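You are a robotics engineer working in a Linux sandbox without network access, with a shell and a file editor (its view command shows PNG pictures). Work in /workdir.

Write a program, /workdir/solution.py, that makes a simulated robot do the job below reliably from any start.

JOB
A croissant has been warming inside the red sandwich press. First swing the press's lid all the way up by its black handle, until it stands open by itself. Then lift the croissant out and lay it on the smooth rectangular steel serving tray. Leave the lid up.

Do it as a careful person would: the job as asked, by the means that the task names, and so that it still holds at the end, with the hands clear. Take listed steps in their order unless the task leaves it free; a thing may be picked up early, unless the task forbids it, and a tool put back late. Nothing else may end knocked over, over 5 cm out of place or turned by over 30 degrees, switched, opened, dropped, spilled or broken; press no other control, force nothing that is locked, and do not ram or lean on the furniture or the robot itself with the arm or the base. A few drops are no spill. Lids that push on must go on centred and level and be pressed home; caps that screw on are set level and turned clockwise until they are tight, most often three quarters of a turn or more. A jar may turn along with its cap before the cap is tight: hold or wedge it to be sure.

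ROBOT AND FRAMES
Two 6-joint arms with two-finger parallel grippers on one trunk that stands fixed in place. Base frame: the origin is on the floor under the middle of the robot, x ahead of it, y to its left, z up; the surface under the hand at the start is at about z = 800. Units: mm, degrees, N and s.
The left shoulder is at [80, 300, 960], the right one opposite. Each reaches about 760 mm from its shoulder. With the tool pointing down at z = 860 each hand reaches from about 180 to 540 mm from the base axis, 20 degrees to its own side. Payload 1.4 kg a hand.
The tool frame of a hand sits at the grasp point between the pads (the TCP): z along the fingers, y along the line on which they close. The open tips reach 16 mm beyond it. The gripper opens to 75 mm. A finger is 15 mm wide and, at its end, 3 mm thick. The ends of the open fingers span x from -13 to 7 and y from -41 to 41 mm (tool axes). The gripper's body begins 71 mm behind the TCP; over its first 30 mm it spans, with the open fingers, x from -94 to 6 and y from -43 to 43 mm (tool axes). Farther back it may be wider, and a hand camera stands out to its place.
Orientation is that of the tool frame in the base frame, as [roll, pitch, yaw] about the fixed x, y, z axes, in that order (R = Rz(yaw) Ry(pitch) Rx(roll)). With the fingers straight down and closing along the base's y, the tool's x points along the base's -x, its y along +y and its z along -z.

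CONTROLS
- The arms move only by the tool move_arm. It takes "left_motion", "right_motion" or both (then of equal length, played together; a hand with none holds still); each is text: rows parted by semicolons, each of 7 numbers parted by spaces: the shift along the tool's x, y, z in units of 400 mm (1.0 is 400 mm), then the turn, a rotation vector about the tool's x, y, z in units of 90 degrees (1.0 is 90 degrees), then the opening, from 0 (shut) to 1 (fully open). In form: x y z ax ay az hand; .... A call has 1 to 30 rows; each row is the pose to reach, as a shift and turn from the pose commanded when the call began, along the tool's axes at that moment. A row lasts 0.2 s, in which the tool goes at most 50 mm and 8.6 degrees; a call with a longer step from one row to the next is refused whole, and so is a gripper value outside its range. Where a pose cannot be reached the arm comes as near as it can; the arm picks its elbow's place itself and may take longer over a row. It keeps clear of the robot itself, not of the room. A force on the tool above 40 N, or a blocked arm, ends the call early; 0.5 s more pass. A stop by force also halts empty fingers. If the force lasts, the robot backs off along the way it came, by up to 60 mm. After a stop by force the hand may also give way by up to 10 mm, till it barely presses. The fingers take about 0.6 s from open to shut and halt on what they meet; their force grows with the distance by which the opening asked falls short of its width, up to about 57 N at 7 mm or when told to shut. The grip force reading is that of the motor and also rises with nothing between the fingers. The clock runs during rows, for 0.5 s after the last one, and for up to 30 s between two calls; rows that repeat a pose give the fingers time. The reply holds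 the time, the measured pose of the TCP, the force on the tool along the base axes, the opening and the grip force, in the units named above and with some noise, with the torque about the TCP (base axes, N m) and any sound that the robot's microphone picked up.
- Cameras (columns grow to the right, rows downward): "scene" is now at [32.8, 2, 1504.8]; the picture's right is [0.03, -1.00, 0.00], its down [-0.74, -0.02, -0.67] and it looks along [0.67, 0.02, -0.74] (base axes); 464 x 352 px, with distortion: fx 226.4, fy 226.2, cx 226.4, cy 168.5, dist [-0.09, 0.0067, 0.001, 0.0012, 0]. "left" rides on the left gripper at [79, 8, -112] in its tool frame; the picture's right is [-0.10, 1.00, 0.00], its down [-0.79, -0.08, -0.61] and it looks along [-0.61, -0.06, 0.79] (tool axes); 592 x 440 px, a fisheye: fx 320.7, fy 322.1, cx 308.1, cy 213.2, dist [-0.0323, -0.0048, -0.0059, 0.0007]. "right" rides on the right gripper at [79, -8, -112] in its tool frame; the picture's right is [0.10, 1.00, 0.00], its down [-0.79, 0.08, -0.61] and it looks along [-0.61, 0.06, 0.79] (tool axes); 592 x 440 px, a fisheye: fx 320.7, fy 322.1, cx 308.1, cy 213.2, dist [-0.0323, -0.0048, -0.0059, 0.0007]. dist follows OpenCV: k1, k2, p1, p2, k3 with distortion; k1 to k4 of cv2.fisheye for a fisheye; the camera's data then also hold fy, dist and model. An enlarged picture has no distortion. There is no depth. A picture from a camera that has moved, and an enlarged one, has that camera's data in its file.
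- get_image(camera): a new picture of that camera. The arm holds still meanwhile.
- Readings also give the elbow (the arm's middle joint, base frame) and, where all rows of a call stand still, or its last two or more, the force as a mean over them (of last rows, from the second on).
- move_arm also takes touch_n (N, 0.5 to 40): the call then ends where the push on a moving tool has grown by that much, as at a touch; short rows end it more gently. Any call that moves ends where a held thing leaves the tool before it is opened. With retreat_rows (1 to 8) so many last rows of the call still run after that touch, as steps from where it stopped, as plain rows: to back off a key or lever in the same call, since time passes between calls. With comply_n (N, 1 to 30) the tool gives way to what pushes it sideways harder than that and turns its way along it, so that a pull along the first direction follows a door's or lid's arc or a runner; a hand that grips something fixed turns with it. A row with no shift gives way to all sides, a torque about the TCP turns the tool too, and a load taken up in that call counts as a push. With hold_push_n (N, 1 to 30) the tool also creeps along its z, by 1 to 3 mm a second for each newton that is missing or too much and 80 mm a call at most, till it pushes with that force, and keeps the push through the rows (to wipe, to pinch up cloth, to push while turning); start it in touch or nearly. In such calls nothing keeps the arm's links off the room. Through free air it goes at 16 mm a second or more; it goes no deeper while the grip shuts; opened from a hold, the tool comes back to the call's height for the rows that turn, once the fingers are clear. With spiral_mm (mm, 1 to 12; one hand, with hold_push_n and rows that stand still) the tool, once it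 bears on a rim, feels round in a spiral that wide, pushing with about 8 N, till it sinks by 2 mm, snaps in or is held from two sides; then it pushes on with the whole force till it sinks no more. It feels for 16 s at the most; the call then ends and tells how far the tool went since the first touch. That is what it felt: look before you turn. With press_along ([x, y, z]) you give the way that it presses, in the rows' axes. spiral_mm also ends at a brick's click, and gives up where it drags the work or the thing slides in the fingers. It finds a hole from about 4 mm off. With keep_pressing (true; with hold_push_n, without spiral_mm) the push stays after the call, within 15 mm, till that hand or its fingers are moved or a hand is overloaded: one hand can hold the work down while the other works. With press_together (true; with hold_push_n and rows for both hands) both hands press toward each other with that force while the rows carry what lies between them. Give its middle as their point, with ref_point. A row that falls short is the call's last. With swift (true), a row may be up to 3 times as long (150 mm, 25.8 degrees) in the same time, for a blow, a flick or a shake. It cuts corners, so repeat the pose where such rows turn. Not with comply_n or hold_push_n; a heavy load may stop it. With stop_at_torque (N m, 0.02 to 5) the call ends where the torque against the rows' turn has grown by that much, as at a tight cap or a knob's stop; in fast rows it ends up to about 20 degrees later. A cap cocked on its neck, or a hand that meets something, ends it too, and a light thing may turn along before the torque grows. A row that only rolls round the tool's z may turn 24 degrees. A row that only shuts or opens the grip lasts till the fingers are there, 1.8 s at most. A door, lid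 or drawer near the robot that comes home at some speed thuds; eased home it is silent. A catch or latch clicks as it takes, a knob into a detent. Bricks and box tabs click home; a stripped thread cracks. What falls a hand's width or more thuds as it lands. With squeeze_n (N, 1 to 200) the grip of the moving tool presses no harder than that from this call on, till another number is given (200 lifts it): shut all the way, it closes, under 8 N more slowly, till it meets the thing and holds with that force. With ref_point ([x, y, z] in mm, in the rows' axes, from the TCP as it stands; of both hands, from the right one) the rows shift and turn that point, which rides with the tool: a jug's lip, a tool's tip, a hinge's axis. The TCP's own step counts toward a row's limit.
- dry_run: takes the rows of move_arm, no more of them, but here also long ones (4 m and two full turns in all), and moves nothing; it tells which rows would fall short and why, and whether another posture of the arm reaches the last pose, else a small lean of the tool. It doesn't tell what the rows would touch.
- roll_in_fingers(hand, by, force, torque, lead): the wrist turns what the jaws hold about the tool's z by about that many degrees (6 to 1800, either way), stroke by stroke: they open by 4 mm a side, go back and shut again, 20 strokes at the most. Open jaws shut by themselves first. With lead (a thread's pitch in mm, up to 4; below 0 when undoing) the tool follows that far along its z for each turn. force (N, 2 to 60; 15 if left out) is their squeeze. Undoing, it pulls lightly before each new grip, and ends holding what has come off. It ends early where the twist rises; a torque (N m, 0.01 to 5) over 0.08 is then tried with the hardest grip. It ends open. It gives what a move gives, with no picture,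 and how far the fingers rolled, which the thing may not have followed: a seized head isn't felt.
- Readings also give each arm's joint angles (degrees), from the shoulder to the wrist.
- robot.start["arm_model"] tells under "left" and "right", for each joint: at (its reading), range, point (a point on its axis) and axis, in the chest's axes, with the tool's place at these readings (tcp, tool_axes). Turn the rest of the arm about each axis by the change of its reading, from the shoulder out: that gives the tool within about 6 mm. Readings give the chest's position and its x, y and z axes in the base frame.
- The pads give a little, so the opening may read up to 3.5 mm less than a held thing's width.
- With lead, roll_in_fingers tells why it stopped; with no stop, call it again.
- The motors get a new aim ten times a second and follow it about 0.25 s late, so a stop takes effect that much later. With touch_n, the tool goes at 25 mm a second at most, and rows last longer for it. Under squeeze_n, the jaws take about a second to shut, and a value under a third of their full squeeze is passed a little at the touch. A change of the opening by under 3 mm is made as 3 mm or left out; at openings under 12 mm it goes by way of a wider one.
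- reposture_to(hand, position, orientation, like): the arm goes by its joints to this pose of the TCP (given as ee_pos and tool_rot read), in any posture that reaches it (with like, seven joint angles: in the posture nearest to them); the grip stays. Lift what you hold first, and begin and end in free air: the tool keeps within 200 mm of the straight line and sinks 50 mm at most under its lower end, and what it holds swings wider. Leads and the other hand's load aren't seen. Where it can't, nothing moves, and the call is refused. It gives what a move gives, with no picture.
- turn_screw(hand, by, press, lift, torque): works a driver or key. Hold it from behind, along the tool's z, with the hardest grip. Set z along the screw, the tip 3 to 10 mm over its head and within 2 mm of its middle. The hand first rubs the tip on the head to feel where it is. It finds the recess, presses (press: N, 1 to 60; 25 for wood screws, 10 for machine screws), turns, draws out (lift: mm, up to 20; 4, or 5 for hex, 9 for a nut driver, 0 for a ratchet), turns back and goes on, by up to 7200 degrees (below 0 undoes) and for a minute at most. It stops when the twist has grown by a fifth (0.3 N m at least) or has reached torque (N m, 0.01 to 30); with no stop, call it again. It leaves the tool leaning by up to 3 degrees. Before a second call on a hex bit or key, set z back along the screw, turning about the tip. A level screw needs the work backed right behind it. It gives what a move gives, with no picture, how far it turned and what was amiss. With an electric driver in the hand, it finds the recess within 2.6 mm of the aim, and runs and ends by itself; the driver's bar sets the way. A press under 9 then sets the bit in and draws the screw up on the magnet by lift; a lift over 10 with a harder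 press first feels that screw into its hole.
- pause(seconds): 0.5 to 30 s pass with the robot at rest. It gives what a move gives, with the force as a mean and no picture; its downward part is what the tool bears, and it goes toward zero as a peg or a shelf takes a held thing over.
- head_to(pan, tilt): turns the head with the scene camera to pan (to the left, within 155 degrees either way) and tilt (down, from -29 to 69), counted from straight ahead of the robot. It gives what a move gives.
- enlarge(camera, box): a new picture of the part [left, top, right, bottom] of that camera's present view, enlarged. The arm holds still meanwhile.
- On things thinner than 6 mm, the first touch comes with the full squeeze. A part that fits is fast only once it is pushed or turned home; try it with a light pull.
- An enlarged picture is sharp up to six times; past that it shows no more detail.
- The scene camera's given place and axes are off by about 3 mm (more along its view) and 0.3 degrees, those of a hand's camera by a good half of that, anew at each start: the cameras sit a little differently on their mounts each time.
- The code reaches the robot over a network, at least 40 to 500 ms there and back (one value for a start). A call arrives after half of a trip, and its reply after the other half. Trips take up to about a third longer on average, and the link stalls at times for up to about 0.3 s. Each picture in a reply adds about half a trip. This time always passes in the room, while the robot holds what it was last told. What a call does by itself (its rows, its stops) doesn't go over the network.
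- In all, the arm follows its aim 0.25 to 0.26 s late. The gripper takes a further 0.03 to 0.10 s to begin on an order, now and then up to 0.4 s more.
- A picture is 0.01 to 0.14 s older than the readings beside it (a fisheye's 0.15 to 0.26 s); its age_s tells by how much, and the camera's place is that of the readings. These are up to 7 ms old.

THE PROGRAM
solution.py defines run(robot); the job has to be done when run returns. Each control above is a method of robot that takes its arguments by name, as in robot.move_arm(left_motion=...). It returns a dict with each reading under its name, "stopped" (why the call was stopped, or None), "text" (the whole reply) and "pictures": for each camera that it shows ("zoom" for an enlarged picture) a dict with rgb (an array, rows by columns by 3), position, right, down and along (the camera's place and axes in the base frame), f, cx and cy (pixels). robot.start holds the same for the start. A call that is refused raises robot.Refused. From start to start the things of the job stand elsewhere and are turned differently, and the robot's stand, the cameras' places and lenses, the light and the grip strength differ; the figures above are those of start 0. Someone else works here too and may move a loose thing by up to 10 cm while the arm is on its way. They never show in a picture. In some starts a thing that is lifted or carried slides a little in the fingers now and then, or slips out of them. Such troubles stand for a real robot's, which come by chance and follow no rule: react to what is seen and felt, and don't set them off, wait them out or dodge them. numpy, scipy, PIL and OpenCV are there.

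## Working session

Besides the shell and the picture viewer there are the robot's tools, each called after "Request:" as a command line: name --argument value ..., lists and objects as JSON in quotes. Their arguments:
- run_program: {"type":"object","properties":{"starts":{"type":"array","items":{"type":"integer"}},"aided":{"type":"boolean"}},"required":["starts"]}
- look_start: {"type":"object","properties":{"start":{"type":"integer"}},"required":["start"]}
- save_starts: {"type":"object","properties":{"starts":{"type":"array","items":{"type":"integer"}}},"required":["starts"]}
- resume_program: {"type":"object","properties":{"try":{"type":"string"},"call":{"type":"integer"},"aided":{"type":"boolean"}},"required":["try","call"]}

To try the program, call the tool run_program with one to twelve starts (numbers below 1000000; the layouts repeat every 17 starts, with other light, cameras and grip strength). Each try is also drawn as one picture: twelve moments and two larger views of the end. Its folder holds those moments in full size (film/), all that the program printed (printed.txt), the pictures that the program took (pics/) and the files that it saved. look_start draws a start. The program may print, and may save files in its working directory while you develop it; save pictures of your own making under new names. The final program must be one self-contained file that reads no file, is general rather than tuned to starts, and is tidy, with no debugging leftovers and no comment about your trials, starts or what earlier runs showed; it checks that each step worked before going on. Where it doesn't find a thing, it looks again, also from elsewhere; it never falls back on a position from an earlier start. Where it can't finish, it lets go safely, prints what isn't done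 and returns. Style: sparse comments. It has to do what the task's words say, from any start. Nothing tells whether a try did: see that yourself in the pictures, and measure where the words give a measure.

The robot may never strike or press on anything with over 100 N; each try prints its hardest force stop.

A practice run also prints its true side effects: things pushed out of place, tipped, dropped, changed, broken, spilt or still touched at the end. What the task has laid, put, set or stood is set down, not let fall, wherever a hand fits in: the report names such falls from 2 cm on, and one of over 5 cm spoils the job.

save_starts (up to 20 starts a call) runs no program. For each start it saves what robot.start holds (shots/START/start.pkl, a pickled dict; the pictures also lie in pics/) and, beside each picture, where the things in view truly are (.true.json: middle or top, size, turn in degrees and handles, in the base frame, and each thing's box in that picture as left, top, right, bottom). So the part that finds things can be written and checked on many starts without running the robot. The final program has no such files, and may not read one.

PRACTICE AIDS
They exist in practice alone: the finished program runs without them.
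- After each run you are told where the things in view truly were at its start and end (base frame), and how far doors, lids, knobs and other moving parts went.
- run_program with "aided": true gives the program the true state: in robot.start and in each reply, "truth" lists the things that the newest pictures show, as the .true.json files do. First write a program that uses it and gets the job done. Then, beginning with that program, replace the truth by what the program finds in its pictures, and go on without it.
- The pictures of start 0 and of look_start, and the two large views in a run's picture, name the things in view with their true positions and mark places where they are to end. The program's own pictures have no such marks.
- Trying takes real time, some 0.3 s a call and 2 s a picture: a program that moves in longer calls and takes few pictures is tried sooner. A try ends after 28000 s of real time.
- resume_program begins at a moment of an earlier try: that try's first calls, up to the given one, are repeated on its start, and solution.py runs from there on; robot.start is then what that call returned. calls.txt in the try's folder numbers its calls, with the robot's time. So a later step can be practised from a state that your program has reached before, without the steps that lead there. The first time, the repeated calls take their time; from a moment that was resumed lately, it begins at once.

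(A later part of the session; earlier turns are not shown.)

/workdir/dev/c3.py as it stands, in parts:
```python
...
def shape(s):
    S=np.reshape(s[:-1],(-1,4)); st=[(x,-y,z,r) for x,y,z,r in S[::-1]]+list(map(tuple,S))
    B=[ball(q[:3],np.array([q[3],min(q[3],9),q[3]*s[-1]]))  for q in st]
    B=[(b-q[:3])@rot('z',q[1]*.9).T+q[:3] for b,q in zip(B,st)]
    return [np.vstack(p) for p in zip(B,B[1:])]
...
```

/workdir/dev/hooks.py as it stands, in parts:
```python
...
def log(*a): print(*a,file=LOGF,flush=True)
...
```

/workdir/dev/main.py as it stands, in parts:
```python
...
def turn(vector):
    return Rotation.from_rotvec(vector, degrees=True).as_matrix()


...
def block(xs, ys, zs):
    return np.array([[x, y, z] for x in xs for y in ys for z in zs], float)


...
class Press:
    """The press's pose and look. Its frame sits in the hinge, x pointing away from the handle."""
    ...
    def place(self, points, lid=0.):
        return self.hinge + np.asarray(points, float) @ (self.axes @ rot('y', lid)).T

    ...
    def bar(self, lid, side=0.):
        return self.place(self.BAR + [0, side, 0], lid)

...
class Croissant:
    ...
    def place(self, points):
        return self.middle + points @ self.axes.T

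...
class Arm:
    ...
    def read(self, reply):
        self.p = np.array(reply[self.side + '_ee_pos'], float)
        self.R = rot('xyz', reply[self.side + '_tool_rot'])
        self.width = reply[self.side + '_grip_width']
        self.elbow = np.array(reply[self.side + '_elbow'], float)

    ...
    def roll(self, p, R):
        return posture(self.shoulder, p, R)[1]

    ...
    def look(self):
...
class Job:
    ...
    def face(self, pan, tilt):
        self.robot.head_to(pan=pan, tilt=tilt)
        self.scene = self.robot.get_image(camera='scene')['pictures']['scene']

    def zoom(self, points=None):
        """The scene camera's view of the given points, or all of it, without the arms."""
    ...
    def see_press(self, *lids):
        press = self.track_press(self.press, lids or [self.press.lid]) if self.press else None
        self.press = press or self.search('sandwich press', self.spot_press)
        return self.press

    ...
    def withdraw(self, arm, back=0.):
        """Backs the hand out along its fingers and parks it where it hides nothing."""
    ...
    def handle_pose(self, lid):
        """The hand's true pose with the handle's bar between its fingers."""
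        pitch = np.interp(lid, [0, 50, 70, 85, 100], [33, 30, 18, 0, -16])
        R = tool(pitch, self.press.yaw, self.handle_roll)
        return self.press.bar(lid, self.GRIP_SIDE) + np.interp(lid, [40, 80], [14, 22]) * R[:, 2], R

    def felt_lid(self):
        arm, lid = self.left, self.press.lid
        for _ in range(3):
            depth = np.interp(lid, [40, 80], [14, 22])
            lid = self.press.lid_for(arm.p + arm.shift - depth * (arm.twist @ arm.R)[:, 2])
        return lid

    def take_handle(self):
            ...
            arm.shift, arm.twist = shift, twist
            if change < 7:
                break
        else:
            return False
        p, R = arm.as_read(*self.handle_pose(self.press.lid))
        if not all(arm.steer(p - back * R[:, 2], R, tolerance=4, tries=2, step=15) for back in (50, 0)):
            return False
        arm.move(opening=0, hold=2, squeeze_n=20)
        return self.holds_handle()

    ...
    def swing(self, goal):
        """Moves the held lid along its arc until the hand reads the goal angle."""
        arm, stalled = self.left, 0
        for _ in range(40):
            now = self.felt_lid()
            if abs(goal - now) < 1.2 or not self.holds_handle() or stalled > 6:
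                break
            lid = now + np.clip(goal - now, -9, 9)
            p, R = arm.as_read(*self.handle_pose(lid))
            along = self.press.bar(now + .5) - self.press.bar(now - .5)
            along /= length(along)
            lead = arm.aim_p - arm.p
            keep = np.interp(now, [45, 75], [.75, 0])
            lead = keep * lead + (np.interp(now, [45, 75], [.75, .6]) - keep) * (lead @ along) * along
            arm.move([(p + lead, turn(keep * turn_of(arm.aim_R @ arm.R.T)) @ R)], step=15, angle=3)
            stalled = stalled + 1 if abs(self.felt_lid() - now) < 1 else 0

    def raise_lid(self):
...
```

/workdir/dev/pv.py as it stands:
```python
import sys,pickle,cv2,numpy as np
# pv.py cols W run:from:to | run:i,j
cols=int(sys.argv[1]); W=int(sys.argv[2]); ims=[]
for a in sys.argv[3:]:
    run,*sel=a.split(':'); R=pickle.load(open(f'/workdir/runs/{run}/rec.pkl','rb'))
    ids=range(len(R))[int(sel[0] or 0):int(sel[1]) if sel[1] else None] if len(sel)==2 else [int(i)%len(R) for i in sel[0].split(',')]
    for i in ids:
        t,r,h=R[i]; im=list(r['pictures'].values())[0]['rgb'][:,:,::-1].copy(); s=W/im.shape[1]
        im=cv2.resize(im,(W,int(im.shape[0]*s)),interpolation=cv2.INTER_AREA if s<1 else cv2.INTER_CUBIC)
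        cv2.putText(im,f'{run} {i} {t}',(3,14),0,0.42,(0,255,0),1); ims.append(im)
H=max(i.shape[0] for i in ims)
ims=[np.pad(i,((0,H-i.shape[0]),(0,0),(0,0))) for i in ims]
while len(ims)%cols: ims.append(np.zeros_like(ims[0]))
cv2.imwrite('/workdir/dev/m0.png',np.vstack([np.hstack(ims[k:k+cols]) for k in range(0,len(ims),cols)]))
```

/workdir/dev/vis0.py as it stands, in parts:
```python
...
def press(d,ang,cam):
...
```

```bash
cd /workdir && cut -c1-170 runs/012_start104/log.txt | head -150
```

```text
  pic 0 start
r withdraw.travel t3 p [ 157.2 -438.2  929.6] lead [ 2.8 -1.8  0.4] [-0.2 -0.6 -0.4] F [-0.  2. -1.] w 75.0 sl 46  
l withdraw.travel t5 p [231.7 380.2 960.5] lead [-1.7 -0.2 -0.5] [-0.2  0.2  0.2] F [ 2. -1. -1.] w 75.0 sl 40  
  pic 1 do.face
  pic 2 search.spot_press
    match_press [733.9 192.4  -0.6   3. ] 0.92
  pic 3 spot_press.track_press
    match_press [725.9 189.4  -0.1   4.1] 0.97
l take_handle.travel t12 p [369.  230.3 977. ] lead [-1.1 -0.  -2.1] [ 0.7 -0.  -0.3] F [-2.  3. -0.] w 53.0 sl 51  
  pic 4 see_press.track_press
    match_press [726.4 189.5  -0.1   4.2] 0.97
  pic 5 open_lid.take_handle
    match_hand [-3.1  7.  -4.3] [ 2.3  0.6 -1.6] 0.95
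l take_handle.travel t13 p [370.5 223.9 977. ] lead [ 1.1 -0.5  2.7] [-0.2 -0.6  0.4] F [-3.  5. -2.] w 53.0 sl 55  
  pic 6 see_press.track_press
    match_press [726.4 189.7  -0.1   4.2] 0.97
  pic 7 open_lid.take_handle
    match_hand [-2.4  6.8 -5.1] [ 2.2  0.7 -1.8] 0.95
l <genexpr>.steer t15 p [400.4 220.9 936.9] lead [-0.6  2.2 -3.9] [0.4 0.5 0. ] F [-2.  0.  2.] w 53.0 sl 47  
l <genexpr>.steer t16 p [398.3 223.3 929.9] lead [ 0.3  2.2 -2.1] [ 0.4  0.3 -0.2] F [-2.  3.  2.] w 53.0 sl 46  
l <genexpr>.steer t17 p [439.1 225.1 902.2] lead [ 2.7 -0.4  1.9] [-0.2 -0.4 -0.1] F [-4. -0.  2.] w 53.0 sl 56  
l <genexpr>.steer t18 p [443.2 223.2 906. ] lead [ 1.1 -0.1  1.1] [-0.2 -0.1 -0.1] F [-3.  0.  1.] w 53.0 sl 57  
l open_lid.take_handle t21 p [442.6 223.5 904.6] lead [ 1.7 -0.4  2.5] [-0.1 -0.5 -0.1] F [-2.  0. -0.] w 20.6 sl 57  
l raise_lid.swing t22 p [445.6 222.6 926.7] lead [ 6.6  0.6 26.4] [ 0.3 -4.3  0.4] F [ 5. -3. -9.] w 20.6 sl 69  
l raise_lid.swing t24 p [451.8 223.7 954.1] lead [11.4  0.3 38.9] [ 0.4 -6.8  0.5] F [  2.  -1. -10.] w 20.7 sl 79  
l raise_lid.swing t25 p [459.6 224.5 977.9] lead [18.1 -0.8 50.3] [-0.2 -9.4 -0.1] F [-3.  0. -9.] w 20.7 sl 84  
l raise_lid.swing t26 p [ 476.5  224.8 1011. ] lead [18.  -2.  48.1] [-0.6 -9.  -0.8] F [-4. -0. -7.] w 20.6 sl 81  
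l raise_lid.swing t27 p [ 500.   224.8 1047.4] lead [15.  -2.9 40.4] [-0.6 -7.5 -0.7] F [-6.  0. -5.] w 20.6 sl 80  
l raise_lid.swing t29 p [ 528.7  225.2 1079.1] lead [13.  -4.  35.1] [-0.8 -6.2 -0.8] F [-4.  0. -4.] w 20.4 sl 79  
l raise_lid.swing t30 p [ 562.4  225.  1107.1] lead [12.  -4.8 30.3] [-1.  -6.1 -0.9] F [-7.  2. -6.] w 20.1 sl 78  
l raise_lid.swing t32 p [ 603.2  225.2 1132.1] lead [10.2 -5.  23.2] [-1.1 -5.3 -1. ] F [-2.  1. -0.] w 19.7 sl 74  
l raise_lid.swing t33 p [ 650.6  225.5 1152. ] lead [ 6.5 -4.5 14.1] [-0.8 -3.2 -0.8] F [-12.   3.  -6.] w 19.6 sl 58  
l raise_lid.swing t35 p [ 698.8  225.5 1167.1] lead [ 5.4 -3.3  6.4] [-0.4 -2.  -1. ] F [-8.  2. -2.] w 19.0 sl 42  
l raise_lid.swing t36 p [ 711.2  226.8 1170.5] lead [ 5.4 -3.9  2.9] [-0.3 -1.4 -0.9] F [-11.   2.  -3.] w 18.9 sl 39  
  pic 8 see_press.track_press
    match_press [728.8 190.6  -0.3  79.9] 0.81
l raise_lid.swing t38 p [ 758.2  227.  1178.9] lead [ 3.7 -3.4  0. ] [ 0.1 -0.8 -0.7] F [-10.   3.  -3.] w 18.4 sl 16  
l raise_lid.swing t40 p [ 773.2  226.  1180.7] lead [ 3.2 -2.5 -1.9] [ 0.3 -0.5 -0.9] F [-11.   2.  -2.] w 18.4 sl 7  
  pic 9 see_press.track_press
    match_press [728.5 190.1  -0.5  89.1] 0.86
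l release_handle.swing t42 p [ 732.1  224.2 1173.9] lead [-4.2 -0.9 -2.2] [-0.3  1.7  0.1] F [10. -2.  2.] w 18.0 sl 31  
l release_handle.swing t43 p [ 685.4  223.9 1157.9] lead [-4.6 -0.3  2.6] [-0.2  0.5  0.1] F [11. -3.  4.] w 17.7 sl 50  
l release_handle.swing t45 p [ 640.  223. 1134.] lead [-4.9  1.   9.5] [-0.2 -0.5  0.1] F [-3.  3. -3.] w 17.2 sl 73  
l release_handle.swing t46 p [ 613.3  222.9 1120.9] lead [-22.8   1.8   1.7] [-0.1  4.2  0.3] F [15. -2. -6.] w 17.0 sl 77  
l release_handle.swing t47 p [ 581.2  223.6 1119.7] lead [-28.7   1.8 -19. ] [-0.   7.9  1. ] F [14. -1. -3.] w 17.0 sl 81  
l release_handle.swing t49 p [ 560.   223.5 1114.1] lead [-35.2   2.3 -42.9] [-0.1 12.1  1.1] F [16. -2. -4.] w 17.0 sl 85  
l release_handle.swing t50 p [ 548.4  222.7 1109. ] lead [-43.9   3.7 -68.8] [ 0.1 17.1  1.3] F [14. -0. -0.] w 16.8 sl 88  
l release_handle.swing t51 p [ 543.7  222.4 1105.4] lead [-53.7   5.2 -93.8] [ 0.3 22.4  1.6] F [18. -1.  0.] w 16.8 sl 91  
l release_handle.swing t52 p [ 542.5  221.8 1103. ] lead [ -63.4    7.  -115.3] [ 0.5 26.8  1.9] F [11.  1.  2.] w 16.8 sl 94  
l release_handle.swing t53 p [ 542.1  222.1 1101.9] lead [ -71.7    8.1 -132.5] [ 0.6 30.3  2.1] F [11. -2.  4.] w 16.8 sl 96  
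l release_handle.swing t54 p [ 542.   221.9 1100.7] lead [ -78.5    9.2 -144.9] [ 0.7 33.   2.3] F [7. 2. 9.] w 16.8 sl 97  
l release_handle.swing t55 p [ 542.   222.3 1099.5] lead [ -84.     9.6 -153.7] [ 0.8 34.8  2.5] F [ 7.  2. 10.] w 16.8 sl 98  
l release_handle.swing t56 p [ 541.1  222.2 1097.3] lead [ -87.8   10.  -158.6] [ 0.7 35.9  2.6] F [ 8.  0. 10.] w 16.8 sl 99  
l release_handle.swing t57 p [ 540.1  221.7 1097.6] lead [ -90.8   10.8 -164.2] [ 0.8 37.2  2.7] F [ 5.  5. 10.] w 16.8 sl 99  
l release_handle.swing t58 p [ 543.9  224.  1108.7] lead [0. 0. 0.] [0. 0. 0.] F [-5.  0. -2.] w 17.0 sl 72 stopped in row 1 (left hand): the arm was blocked; the command
l release_handle.swing t60 p [ 544.2  222.8 1107. ] lead [-23.9   2.2 -48.1] [ 0.  11.3  0.5] F [ 7.  1. -6.] w 16.8 sl 83  ['stops so far: 1']
l release_handle.swing t62 p [ 543.6  221.9 1106.5] lead [-41.5   4.6 -83.7] [ 0.2 19.   1.1] F [14.  1. -2.] w 16.8 sl 88  ['stops so far: 1']
l release_handle.swing t63 p [ 543.6  222.  1104.9] lead [ -55.1    6.4 -109.1] [ 0.3 24.4  1.5] F [12.  1. -1.] w 16.8 sl 92  ['stops so far: 1']
l release_handle.swing t64 p [ 543.5  222.  1103.8] lead [ -65.8    7.7 -127.9] [ 0.4 28.5  1.8] F [12. -2.  6.] w 16.8 sl 94  ['stops so far: 1']
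l release_handle.swing t65 p [ 542.7  221.9 1102.6] lead [ -73.4    8.8 -141.6] [ 0.4 31.6  2.1] F [13. -0.  6.] w 16.8 sl 96  ['stops so far: 1']
l release_handle.swing t66 p [ 546.3  224.  1111.2] lead [0. 0. 0.] [0. 0. 0.] F [-4.  1. -1.] w 17.2 sl 72 stopped in row 2 (left hand): the arm was blocked; the command
l release_handle.swing t68 p [ 545.1  223.  1109.1] lead [-22.7   1.9 -47.7] [-0.1 11.2  0.5] F [ 8.  1. -6.] w 16.8 sl 82  ['stops so far: 2']
l release_handle.swing t70 p [ 545.7  222.4 1108.2] lead [-41.5   4.  -83.4] [-0.  18.8  1. ] F [ 7.  2. -5.] w 16.8 sl 88  ['stops so far: 2']
l release_handle.swing t71 p [ 545.4  222.3 1107.3] lead [ -55.5    5.5 -108.9] [ 0.  24.1  1.3] F [15. -0.  3.] w 16.8 sl 91  ['stops so far: 2']
l release_handle.swing t72 p [ 544.4  221.9 1105.5] lead [ -65.4    7.1 -126.7] [ 0.1 28.   1.6] F [14. -0.  4.] w 16.8 sl 94  ['stops so far: 2']
l release_handle.swing t73 p [ 543.   222.4 1104. ] lead [ -72.4    7.8 -140.3] [ 0.1 31.3  1.8] F [13. -1.  7.] w 16.8 sl 95  ['stops so far: 2']
l release_handle.swing t74 p [ 546.5  223.9 1112.5] lead [0. 0. 0.] [0. 0. 0.] F [-3. -0. -2.] w 17.0 sl 72 stopped in row 2 (left hand): the arm was blocked; the command
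l release_handle.swing t76 p [ 546.1  223.3 1111.1] lead [-23.1   1.6 -49.1] [-0.2 11.3  0.5] F [ 8.  0. -5.] w 16.8 sl 82  ['stops so far: 3']
l release_handle.swing t78 p [ 545.8  222.6 1109.6] lead [-40.8   3.5 -84.1] [-0.2 19.2  0.9] F [13.  2. -1.] w 16.8 sl 88  ['stops so far: 3']
l release_handle.swing t79 p [ 545.5  222.6 1108.1] lead [ -54.5    4.9 -109.4] [-0.1 24.6  1.2] F [14. -1.  1.] w 16.8 sl 92  ['stops so far: 3']
l release_handle.swing t80 p [ 545.1  222.4 1107.2] lead [ -65.1    6.1 -128.3] [-0.  28.6  1.5] F [14.  0.  4.] w 16.8 sl 94  ['stops so far: 3']
l release_handle.swing t81 p [ 544.6  222.6 1106.1] lead [ -73.     6.9 -142. ] [ 0.  31.6  1.8] F [15. -1.  6.] w 16.8 sl 96  ['stops so far: 3']
l release_handle.swing t83 p [ 549.   224.6 1115.4] lead [0. 0. 0.] [0. 0. 0.] F [-5.  1.  2.] w 17.0 sl 71 stopped in row 2 (left hand): the arm was blocked; the command
l release_handle.swing t85 p [ 547.7  223.3 1113.3] lead [-22.5   1.6 -48.7] [-0.2 11.2  0.5] F [10.  1. -5.] w 16.8 sl 82  ['stops so far: 4']
l release_handle.swing t86 p [ 546.9  223.2 1111.6] lead [-40.    2.9 -83.6] [-0.3 18.8  0.9] F [15. -2.  0.] w 16.8 sl 88  ['stops so far: 4']
l release_handle.swing t87 p [ 545.8  222.5 1110. ] lead [ -53.     4.5 -109. ] [-0.3 24.2  1.2] F [14. -0.  2.] w 16.8 sl 91  ['stops so far: 4']
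l release_handle.swing t88 p [ 544.   222.4 1108.6] lead [ -62.1    5.8 -128. ] [-0.2 28.2  1.7] F [15.  0.  4.] w 16.8 sl 94  ['stops so far: 4']
l release_handle.swing t90 p [ 543.4  222.  1107.2] lead [ -69.6    7.2 -142.8] [-0.2 31.4  2.1] F [10.  3.  5.] w 16.8 sl 96  ['stops so far: 4']
l release_handle.swing t91 p [ 547.3  224.6 1116.3] lead [0. 0. 0.] [0. 0. 0.] F [-3.  1. -2.] w 16.8 sl 71 stopped in row 2 (left hand): the arm was blocked; the command
l release_handle.swing t93 p [ 547.1  223.5 1114.1] lead [-22.3   1.4 -49.9] [-0.3 11.5  0.5] F [ 9. -0. -3.] w 16.8 sl 82  ['stops so far: 5']
l open_lid.release_handle t95 p [ 547.5  223.7 1126.5] lead [-22.7   1.2 -62.3] [ 0.1 12.6  0.3] F [ 8. -2.  1.] w 48.5 sl 82  ['stops so far: 5']
l release_handle.withdraw t96 p [ 434.5  227.3 1061.8] lead [ 9.2 -2.  27.8] [-1.  -7.9  1. ] F [ 5. -0. -3.] w 49.1 sl 89  ['stops so far: 5']
l withdraw.travel t101 p [239.9 372.4 961.4] lead [-9.9  7.6 -1.4] [1.2 4.5 0. ] F [-1. -2. -1.] w 75.0 sl 40  ['stops so far: 5']
  pic 10 see_press.track_press
    match_press [656.3 185.1  -3.1   3.6] 0.95
l take_handle.travel t106 p [303.7 245.4 976.7] lead [-3.  -0.9 -4.2] [ 0.7  0.  -0.7] F [2. 1. 4.] w 52.7 sl 35  ['stops so far: 5']
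  pic 11 see_press.track_press
    match_press [655.1 184.1  -3.3   4. ] 0.97
  pic 12 open_lid.take_handle
    match_hand [-1.3  9.1 -3.9] [ 2.4  0.4 -1.9] 0.95
l take_handle.travel t108 p [302.2 238.2 974.8] lead [-1.1 -2.6  3.3] [-0.3 -0.5 -0.5] F [ 1. -0. -1.] w 52.7 sl 39  ['stops so far: 5']
  pic 13 see_press.track_press
    match_press [655.1 183.9  -3.3   4. ] 0.97
  pic 14 open_lid.take_handle
    match_hand [-1.4  8.6 -5. ] [ 2.5  0.1 -1.9] 0.95
l <genexpr>.steer t110 p [331.9 232.9 937.3] lead [-2.7 -0.1 -5.1] [ 0.6  0.3 -0.5] F [-2. -1.  2.] w 52.7 sl 24  ['stops so far: 5']
l <genexpr>.steer t110 p [330.2 233.7 928.5] lead [-3.2  0.3 -3. ] [ 0.4  0.2 -0.4] F [-1.  1.  0.] w 52.7 sl 22  ['stops so far: 5']
l <genexpr>.steer t112 p [368.8 234.1 902.4] lead [ 1.4 -2.  -0.2] [-0.1 -0.4 -0.5] F [-1. -2. -0.] w 52.7 sl 26  ['stops so far: 5']
l open_lid.take_handle t115 p [370.1 233.6 903.1] lead [ 0.1 -1.5 -0.9] [ 0.1 -0.1 -0.5] F [-3.  0. -0.] w 20.9 sl 26  ['stops so far: 5']
l raise_lid.swing t116 p [373.2 232.  927.3] lead [ 7.7 -1.7 21.5] [-0.1 -4.5 -0. ] F [  7.  -0. -11.] w 20.9 sl 42  ['stops so far: 5']
l raise_lid.swing t118 p [379.2 233.9 951.8] lead [15.2 -4.3 37.7] [-0.5 -8.  -0.3] F [-2. -2. -8.] w 21.1 sl 53  ['stops so far: 5']
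l raise_lid.swing t119 p [388.2 233.9 975.3] lead [21.5 -6.7 49.5] [ -1.1 -10.4  -0.7] F [-8. -1. -6.] w 20.9 sl 64  ['stops so far: 5']
l raise_lid.swing t120 p [ 410.3  233.4 1017.4] lead [15.7 -8.7 38.3] [-1.4 -8.3 -1. ] F [-7.  1. -4.] w 20.6 sl 77  ['stops so far: 5']
l raise_lid.swing t121 p [ 433.5  232.2 1050.2] lead [ 14.2 -10.5  35.7] [-1.9 -7.2 -1.6] F [-10.   3.  -8.] w 20.6 sl 82  ['stops so far: 5']
l raise_lid.swing t122 p [ 461.9  229.8 1081. ] lead [ 12.7 -11.1  32.4] [-2.3 -6.9 -1.8] F [-8.  3. -8.] w 20.2 sl 80  ['stops so far: 5']
l raise_lid.swing t124 p [ 497.7  228.6 1109.4] lead [  9.7 -12.3  28. ] [-2.3 -6.2 -1.6] F [-6.  1. -6.] w 20.1 sl 78  ['stops so far: 5']
l raise_lid.swing t125 p [ 538.   225.3 1133.3] lead [  8.9 -10.5  22.3] [-2.2 -5.2 -1.5] F [-7.  3. -5.] w 19.7 sl 75  ['stops so far: 5']
l raise_lid.swing t126 p [ 585.7  224.1 1153. ] lead [ 5.1 -8.7 13.6] [-1.6 -3.5 -1.2] F [-7.  2. -4.] w 19.4 sl 71  ['stops so far: 5']
l raise_lid.swing t128 p [ 635.4  222.1 1168.1] lead [ 3.  -6.8  5.9] [-0.9 -2.3 -1. ] F [-2.  1.  1.] w 18.9 sl 65  ['stops so far: 5']
l raise_lid.swing t129 p [ 642.8  222.6 1169.6] lead [ 2.4 -6.5  3.4] [-0.5 -1.7 -1. ] F [-4.  2. -1.] w 18.9 sl 64  ['stops so far: 5']
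  pic 15 see_press.track_press
    match_press [657.4 185.7  -3.2  78.8] 0.82
l raise_lid.swing t131 p [ 689.9  221.1 1177.6] lead [ 1.8 -5.7  1.7] [-0.3 -1.2 -0.8] F [-8.  3. -2.] w 18.4 sl 59  ['stops so far: 5']
l raise_lid.swing t132 p [ 705.3  220.1 1179.3] lead [ 1.2 -5.5  0.3] [-0.1 -1.2 -0.9] F [-7.  2. -1.] w 18.4 sl 58  ['stops so far: 5']
  pic 16 see_press.track_press
    match_press [657.9 185.1  -3.4  89.7] 0.84
l raise_lid.swing t134 p [ 747.3  218.7 1178.1] lead [-1.4 -7.2 -0.3] [ 0.1 -1.4 -0.8] F [-3. -0.  0.] w 18.0 sl 40  ['stops so far: 5']
  pic 17 see_press.track_press
    match_press [658.2 184.8  -3.6  97.4] 0.84
l open_lid.release_handle t135 p [ 746.3  218.  1182.5] lead [-0.4 -6.5 -4.7] [ 0.3 -0.4 -0.7] F [-4.  0.  0.] w 49.0 sl 40  ['stops so far: 5']
l release_handle.withdraw t137 p [ 669.6  216.5 1155.2] lead [-6.4 -4.8  3.2] [ 0.1 -0.7 -0.3] F [ 8. -2.  2.] w 49.0 sl 54  ['stops so far: 5']
l withdraw.travel t147 p [234.3 380.1 963.3] lead [-4.3 -0.1 -3.3] [ 0.1  0.8 -0.3] F [-2. -2. -1.] w 75.0 sl 40  ['stops so far: 5']
  pic 18 see_press.track_press
    match_press [657.7 184.9  -3.6  99.5] 0.82
  pic 19 search.spot_croissant
    match_croissant [496.2 195.6 873.   -3.8] 0.87
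  pic 20 search.spot_croissant
    match_croissant [495.3 194.6 873.   -4.1] 0.95
  pic 21 spot_tray.tray_match
    match_tray [ 441.8 -152.1] 116.0 0.68
    plan_pick left 0 [495.3 195.4 877.1] [ -1.3 -17.3 -98.5] [ -7.1 -98.2  17.4]
    plan_lay left 344 [ 436.8 -163.9  829.4] [  9.3 -37.1 -92.4] [-62.1 -74.7  23.8]
    plan_pick right 956 [484.2 178.3 895.2] [ 37.4  54.8 -74.8] [ 35.9 -82.9 -42.8]
    plan_lay right 10 [ 422.5 -156.1  843.2] [ 64.9  13.6 -74.8] [-31.6 -84.7 -42.8]
    plan_pick left 0 [495.3 195.4 877.1] [ -1.3 -17.3 -98.5] [ -7.1 -98.2  17.4]
l pick.travel t154 p [496.1 197.8 952.8] lead [-1.  -5.1 -4.1] [ 0.1  0.8 -0.5] F [-11.   1.  -3.] w 75.0 sl 16  ['stops so far: 5']
  pic 22 pick.sight
    match_hand [-6.6  1.   0.5] [ 0.   0.  -2.3] 0.95
    plan_pick left 0 [495.3 195.4 877.1] [ -1.3 -17.3 -98.5] [ -7.1 -98.2  17.4]
l pick.steer t156 p [504.2 199.9 927.2] lead [-2.2 -0.3 -8.3] [0.2 0.8 0.2] F [ 1. -1.  3.] w 75.0 sl 27  ['stops so far: 5']
l pick.steer t156 p [502.  202.2 918.5] lead [-1.7 -0.4 -5.9] [0.3 0.5 0.1] F [-4.  1.  0.] w 75.0 sl 30  ['stops so far: 5']
  pic 23 pick.sight
    match_hand [-6.7 -2.7  0.5] [ 0.1  0.1 -2.4] 0.95
l pick.steer t158 p [504.2 202.7 907.3] lead [-2.6 -0.  -6. ] [ 0.2  0.4 -0. ] F [ 1. -1.  1.] w 75.0 sl 36  ['stops so far: 5']
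  pic 24 pick.sight
    match_hand [-6.9 -3.   0.5] [ 0.2  0.1 -2.4] 0.95
l pick.steer t159 p [504.1 201.3 891.8] lead [-3.  -1.  -7.3] [ 0.3  0.7 -0.2] F [1. 1. 2.] w 75.0 sl 44  ['stops so far: 5']
l pick.steer t160 p [504.4 199.7 881.2] lead [-3.7 -1.9 -8.2] [ 0.4  1.1 -0.3] F [ 1. -0.  2.] w 75.0 sl 48  ['stops so far: 5']
l pick.steer t161 p [503.  199.6 876.6] lead [-4.5 -3.1 -8.2] [ 0.4  0.9 -0.6] F [-9.  2. -0.] w 75.0 sl 48  ['stops so far: 5']
l move_croissant.pick t166 p [503.7 199.4 876.8] lead [-5.2 -2.9 -8.4] [ 0.5  1.1 -0.5] F [0. 1. 2.] w 39.1 sl 48  ['stops so far: 5']
```

```bash
cd /workdir && ls runs/012_start104/film; grep -n '' runs/012_start104/calls.txt | sed -n '24,40p' | cut -c1-150; python - <<'E'
import cv2,glob,numpy as np
fs=sorted(glob.glob('runs/012_start104/film/*'))
ims=[cv2.imread(f) for f in fs[1:7]]
print(ims[0].shape)
ims=[cv2.resize(i[:int(i.shape[0]*.75),:int(i.shape[1]*.6)],(520,480),interpolation=cv2.INTER_CUBIC) for i in ims]
cv2.imwrite('dev/m0.png',np.vstack([np.hstack(ims[:3]),np.hstack(ims[3:])]))
E
```

```text
00_0s.png
01_12s.png
02_22s.png
03_42s.png
04_60s.png
05_78s.png
06_91s.png
07_108s.png
08_128s.png
09_154s.png
10_174s.png
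11_194s.png
24:24 30.4 s move_arm
25:25 31.6 s move_arm
26:26 33.0 s move_arm
27:27 35.0 s move_arm
28:28 36.0 s move_arm
29:29 36.1 s enlarge
30:30 37.9 s move_arm
31:31 39.5 s move_arm
32:32 39.6 s enlarge
33:33 41.6 s move_arm
34:34 43.2 s move_arm
35:35 44.6 s move_arm
36:36 46.1 s move_arm
37:37 47.3 s move_arm
38:38 48.6 s move_arm
39:39 49.8 s move_arm
40:40 51.0 s move_arm
(400, 640, 3)
```

View /workdir/dev/m0.png

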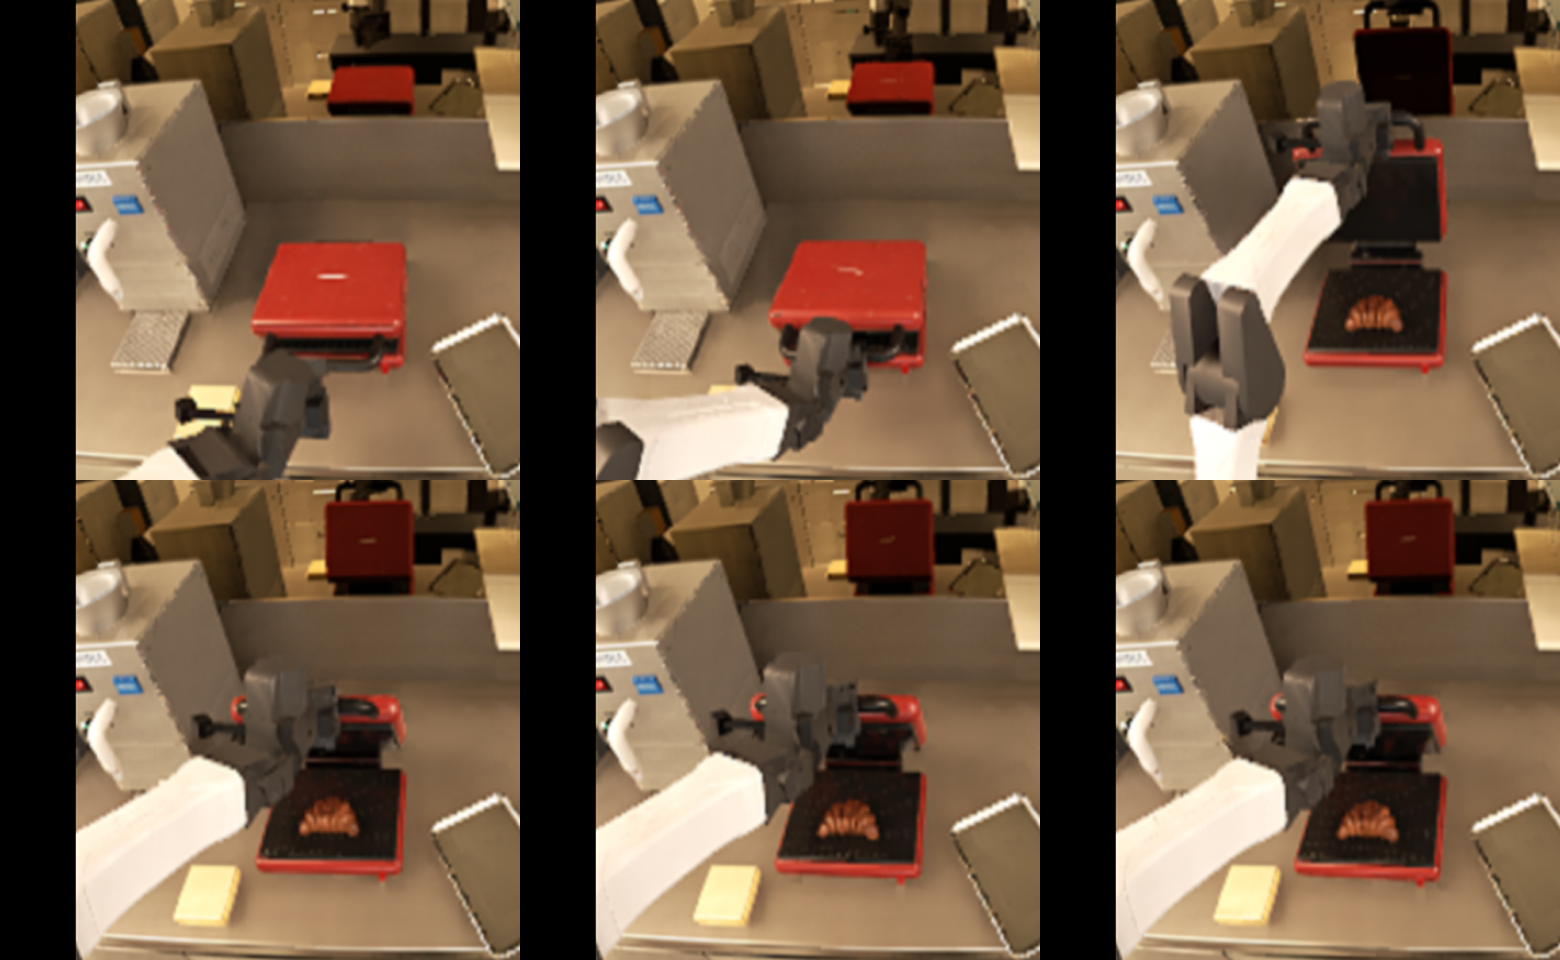

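```bash
cd /workdir && for d in runs/011_* runs/012_*; do echo -n "$d "; python - $d <<'E'
import sys,re,numpy as np
L=open(sys.argv[1]+'/log.txt').read().split('\n')
leads=[];last=None;lid=None
for l in L:
    if 'release_handle' in l: break
    if 'raise_lid.swing' in l:
        v=[np.array(x.split(),float) for x in re.findall(r'\[([^\]]*)\]',l)[:4]]
        leads.append(np.linalg.norm(v[1])); last=l
    if 'match_press' in l: lid=l
print('maxlead %.0f n %d'%(max(leads),len(leads)),last[last.find(' w '):],lid[15:])
E
done
cp solution.py /tmp/sol_keep.py
cat dev/main.py dev/hooks.py > solution.py
cat >> solution.py <<'E'
def do(s):
    s.face(0,49)
    s.press=Press(728.5,190.1,-.5,89.1); a=s.left
    a.shift=np.array([-2.4,6.8,-5.1]); a.twist=turn([2.2,.7,-1.8]); a.opening=0
    s.handle_roll=-90. if a.roll(a.p,a.R)*a.roll(*s.handle_pose(89))>0 else 90.
    a.shift=a.shift+s.press.bar(89.1)-s.press.bar(s.felt_lid())
    log(s.handle_roll,a.shift)
    for g in (80,72,66,60,56):
        s.swing(g); a.look(); s.zoom(s.press.place(block((-350,70),(-210,210),(-70,330))))
        log('pitch',-np.degrees(np.arcsin(a.R[2,2])),'felt',s.felt_lid())
Job.do=do
E
sed -i 's/for _ in range(40):/for _ in range(3):/' solution.py
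```

```text
runs/011_start34 maxlead 41 n 13  w 18.2 sl 6    [677.7 142.9  -0.2  96.5] 0.81
runs/011_start35 maxlead 45 n 13  w 18.7 sl 17    [683.2 190.7   0.4  97.4] 0.8
runs/011_start36 maxlead 63 n 14  w 18.6 sl 9    [732.6 191.8  -0.3  92.5] 0.86
runs/011_start37 maxlead 65 n 14  w 19.1 sl 8    [732.4 191.2   0.5  93.1] 0.8
runs/011_start38 maxlead 60 n 14  w 19.0 sl 7    [738.1 189.6  -0.5  93.1] 0.85
runs/011_start40 maxlead 43 n 14  w 18.6 sl 18    [681.7 190.5  -0.2  96.6] 0.79
runs/011_start41 maxlead 55 n 13  w 18.7 sl 16    [737.3 136.3  -0.   90.4] 0.84
runs/011_start43 maxlead 48 n 14  w 18.7 sl 25    [689.5 196.6   0.2  97.1] 0.82
runs/011_start45 maxlead 60 n 14  w 18.6 sl 9    [730.7 142.6  -0.4  91.7] 0.81
runs/011_start46 maxlead 42 n 13  w 18.1 sl 19    [683.3 193.1  -0.6  97. ] 0.84
runs/011_start47 maxlead 44 n 13  w 17.9 sl 18    [684.3 192.2  -0.1  97.7] 0.88
runs/011_start48 maxlead 43 n 13  w 18.5 sl 21    [682.6 191.4  -0.1  97.1] 0.85
runs/012_start100 maxlead 45 n 13  w 18.5 sl 22    [687.2 191.5   0.1  98.5] 0.82
runs/012_start101 maxlead 42 n 13  w 18.4 sl 8    [685.6 140.    0.   99.8] 0.8
runs/012_start102 maxlead 43 n 13  w 18.2 sl 6    [676.8 144.8  -0.4  96.6] 0.75
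runs/012_start103 maxlead 42 n 13  w 18.6 sl 18    [682.4 187.8   0.3  97.3] 0.8
runs/012_start104 maxlead 53 n 13  w 18.4 sl 7    [728.5 190.1  -0.5  89.1] 0.86
runs/012_start105 maxlead 63 n 13  w 19.1 sl 13    [731.4 187.1  -0.3  90.3] 0.84
runs/012_start106 maxlead 69 n 14  w 19.4 sl 8    [741.9 190.6  -1.   95.3] 0.84
runs/012_start107 maxlead 38 n 13  w 19.3 sl 8    [685.8  90.3   0.1  92.1] 0.81
runs/012_start108 maxlead 43 n 13  w 19.0 sl 17    [686.3 183.2  -0.1  98.6] 0.8
runs/012_start109 maxlead 58 n 13  w 20.8 sl 8    [734.9 137.9  -0.3  99.6] 0.75
runs/012_start110 maxlead 49 n 13  w 18.2 sl 17    [681.2 193.1  -0.4  97.4] 0.83
runs/012_start111 maxlead 44 n 13  w 18.4 sl 25    [685.6 189.3  -0.2  98.4] 0.81
```

Request:
resume_program --try "012_start104" --call 31 --aided true

```text
start 104: the program ran to its end; ended at 53 s after 20 calls; force stops 0; side effects: press lid is still touched; picture: runs/013_start104/film.png
truly, at the start (base frame, mm): sandwich press plate middle [595.0, 190.0, 903.0], turned to 4.3 degrees (shut 0.0, open 100.0); wholemeal croissant middle [567.0, 190.0, 869.0]; serving tray middle [455.0, -155.0, 807.0], turned 116.0 degrees; ham and cheese sandwich middle [390.0, 430.0, 815.0]; syrup bottle middle [520.0, -370.0, 920.0], turned -180.0 degrees; sandwich press switch middle [479.0, 80.0, 828.0], turned to -7.0 degrees (shut -7.0, open 7.0); sandwich press middle [616.0, 190.0, 834.0], turned -90.0 degrees
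truly, at the end (base frame, mm): sandwich press plate middle [675.0, 190.0, 1001.0], turned to 56.9 degrees (shut 0.0, open 100.0); wholemeal croissant middle [569.0, 190.0, 873.0]; serving tray middle [455.0, -155.0, 807.0], turned 116.0 degrees; sandwich press middle [616.0, 190.0, 834.0], turned -90.0 degrees; cream key middle [615.0, 565.0, 1085.0], slid to -0.0 (shut 0.0, open 4.0); sandwich press switch middle [479.0, 80.0, 828.0], turned to -7.0 degrees (shut -7.0, open 7.0); syrup bottle middle [520.0, -370.0, 920.0], turned -180.0 degrees; cream well lid middle [692.0, 630.0, 1215.0], turned to -0.0 degrees (shut 0.0, open 88.0); ham and cheese sandwich middle [390.0, 430.0, 815.0]
truly, parts that move: sandwich press plate turns from 0 (shut) to 100 (open) degrees: 4.3 at the start, 4.3 to 90.1 on the way, 56.9 at the end; sandwich press switch turns from -7 (shut) to 7 (open) degrees: -7 at the start, -7 to -7 on the way, -7 at the end; cream key slides from 0 (shut) to 4 (open) mm: -0 at the start, -0 to -0 on the way, -0 at the end; cream well lid turns from 0 (shut) to 88 (open) degrees: -0 at the start, -0 to -0 on the way, -0 at the end
Done: the lid stands open and the croissant lies on the tray.
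```

```bash
cd /workdir && cut -c1-200 runs/013_start104/log.txt; python dev/pv.py 4 420 013_start104:2,3,6,7,8,9,10,11
```

```text
  pic 0 do.face ('ess plate', [733.0, 190.0, 871.0], 90.1) ('croissant', [569.0, 190.0, 873.0], '') ('ving tray', [455.0, -155.0, 807.0], 116.0)
90.0 [-12.6   6.9  -4.6]
l do.swing t43 p [ 732.8  223.6 1174.6] lead [-6.9 -0.3 -2.2] [-0.2  2.6  0.9] F [11. -2.  1.] w 18.0 sl 32  
l do.swing t43 p [ 728.3  223.4 1174. ] lead [-7.2 -0.  -2.2] [-0.2  2.2  0.9] F [13. -3.  3.] w 18.0 sl 36  
  pic 1 <module>.do ('ess plate', [733.0, 190.0, 871.0], 81.0)
  pic 2 <module>.do
pitch 3.098109720567952 felt 80.56308102628527
l do.swing t45 p [ 686.3  223.4 1158. ] lead [-8.8  0.4  2.3] [-0.1  1.7  0.7] F [ 2. -0. -1.] w 17.7 sl 51  
  pic 3 <module>.do ('ess plate', [733.0, 190.0, 871.0], 72.2)
  pic 4 <module>.do
pitch 13.190974716795775 felt 72.59787840589266
l do.swing t48 p [ 654.3  223.4 1142.7] lead [-8.8  0.7  6.1] [-0.   0.7  0.8] F [ 5. -2.  1.] w 17.3 sl 66  
  pic 5 <module>.do ('ess plate', [733.0, 190.0, 871.0], 65.5)
  pic 6 <module>.do
pitch 19.08537658145109 felt 66.200079060558
l do.swing t49 p [ 624.1  223.4 1124.6] lead [-8.4  1.  12. ] [ 0.1 -0.1  1.1] F [ 8. -3.  0.] w 17.2 sl 75  
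  pic 7 <module>.do ('ess plate', [733.0, 190.0, 871.0], 58.8)
  pic 8 <module>.do
pitch 23.57983572031967 felt 59.69964880980277
l do.swing t50 p [ 617.1  222.8 1121.8] lead [-20.2   2.    8.1] [0.2 3.  1.3] F [11. -2. -1.] w 17.0 sl 77  
l do.swing t51 p [ 614.7  222.5 1120.6] lead [-25.8   2.8   6.6] [0.3 4.6 1.4] F [ 7.  0. -9.] w 17.0 sl 78  
l do.swing t52 p [ 614.3  222.5 1120.6] lead [-29.1   3.2   5.5] [0.4 5.3 1.5] F [  9.   1. -10.] w 17.0 sl 78  
  pic 9 <module>.do ('ess plate', [733.0, 190.0, 871.0], 56.9)
  pic 10 <module>.do
pitch 22.37752498249182 felt 57.6115461530045
```

View /workdir/dev/m0.png

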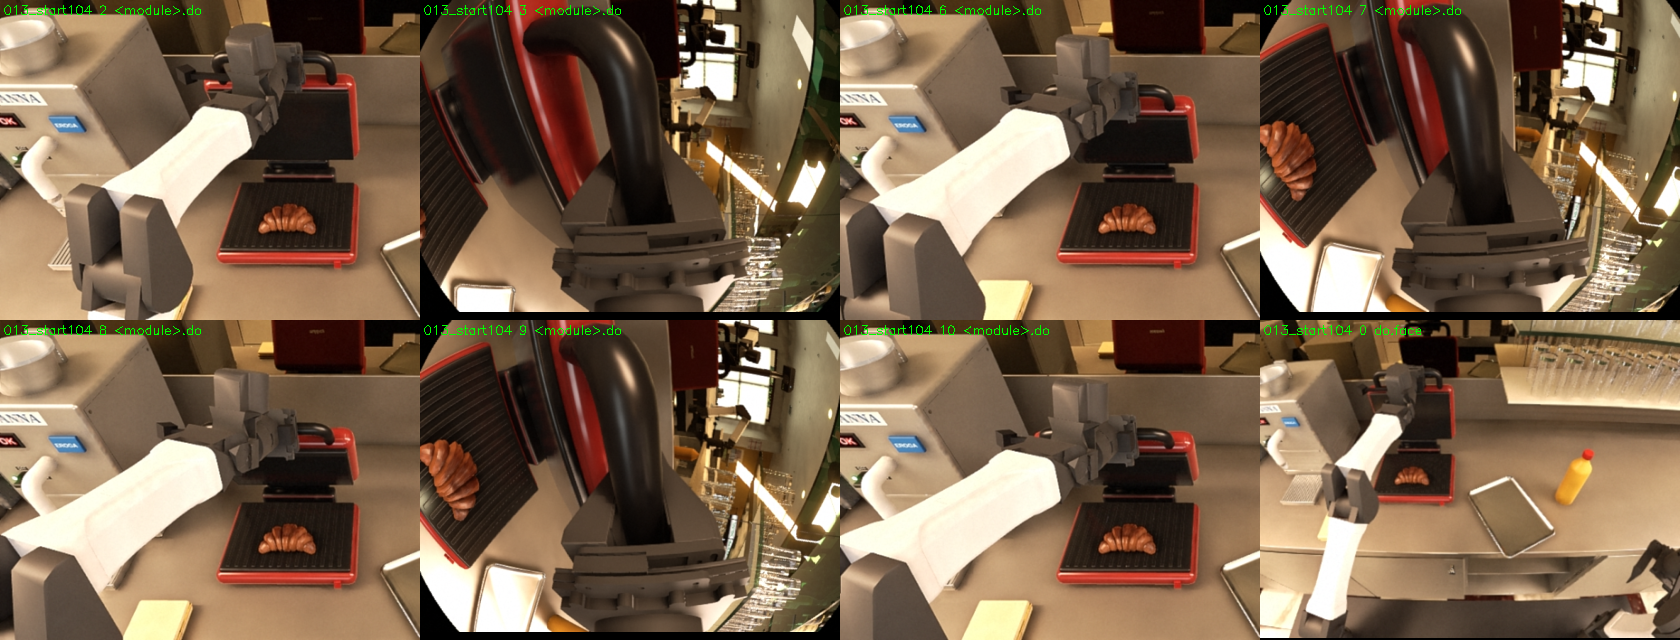

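```bash
cd /workdir && cat dev/main.py dev/hooks.py > solution.py
cat >> solution.py <<'E'
def do(s):
    s.withdraw(s.right); s.withdraw(s.left); s.face(0,49); s.see_press(4,100); a=s.left
    s.take_handle(); a.look()
    s.swing(40); a.look(); s.swing(80); a.look(); s.raise_lid(); a.look()
    for g in (72,60,45,30,5):
        s.swing(g); a.look()
        log('pitch',-np.degrees(np.arcsin(a.R[2,2])),'felt',s.felt_lid())
        if s.felt_lid()>g+4: break
Job.do=do
E
sed -i 's/stalled > 6/stalled > 2/; s/squeeze_n=20/squeeze_n=50/' solution.py
```

```text
(no output)
```

Request:
run_program --starts '[104]' --aided true

```text
start 104: the program ran to its end; ended at 61 s after 61 calls; force stops 0; side effects: press lid is still touched; picture: runs/014_start104/film.png
truly, at the start (base frame, mm): sandwich press plate middle [595.0, 190.0, 903.0], turned to 4.3 degrees (shut 0.0, open 100.0); wholemeal croissant middle [567.0, 190.0, 869.0]; serving tray middle [455.0, -155.0, 807.0], turned 116.0 degrees; ham and cheese sandwich middle [390.0, 430.0, 815.0]; syrup bottle middle [520.0, -370.0, 920.0], turned -180.0 degrees; sandwich press switch middle [479.0, 80.0, 828.0], turned to -7.0 degrees (shut -7.0, open 7.0); sandwich press middle [616.0, 190.0, 834.0], turned -90.0 degrees
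truly, at the end (base frame, mm): sandwich press plate middle [613.0, 201.0, 994.0], turned to 50.8 degrees (shut 0.0, open 100.0); wholemeal croissant middle [521.0, 199.0, 874.0]; serving tray middle [455.0, -155.0, 807.0], turned 116.0 degrees; sandwich press middle [568.0, 200.0, 834.0], turned -89.0 degrees; sandwich press switch middle [433.0, 88.0, 828.0], turned to -7.0 degrees (shut -7.0, open 7.0); cream key middle [615.0, 565.0, 1085.0], slid to -0.0 (shut 0.0, open 4.0); syrup bottle middle [520.0, -370.0, 920.0], turned -180.0 degrees; ham and cheese sandwich middle [390.0, 430.0, 815.0]; cream well lid middle [692.0, 630.0, 1215.0], turned to -0.0 degrees (shut 0.0, open 88.0)
truly, parts that move: sandwich press plate turns from 0 (shut) to 100 (open) degrees: 4.3 at the start, 4.3 to 92.7 on the way, 50.8 at the end; sandwich press switch turns from -7 (shut) to 7 (open) degrees: -7 at the start, -7 to -7 on the way, -7 at the end; cream key slides from 0 (shut) to 4 (open) mm: -0 at the start, -0 to -0 on the way, -0 at the end; cream well lid turns from 0 (shut) to 88 (open) degrees: -0 at the start, -0 to -0 on the way, -0 at the end
Done: the lid stands open and the croissant lies on the tray.
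```

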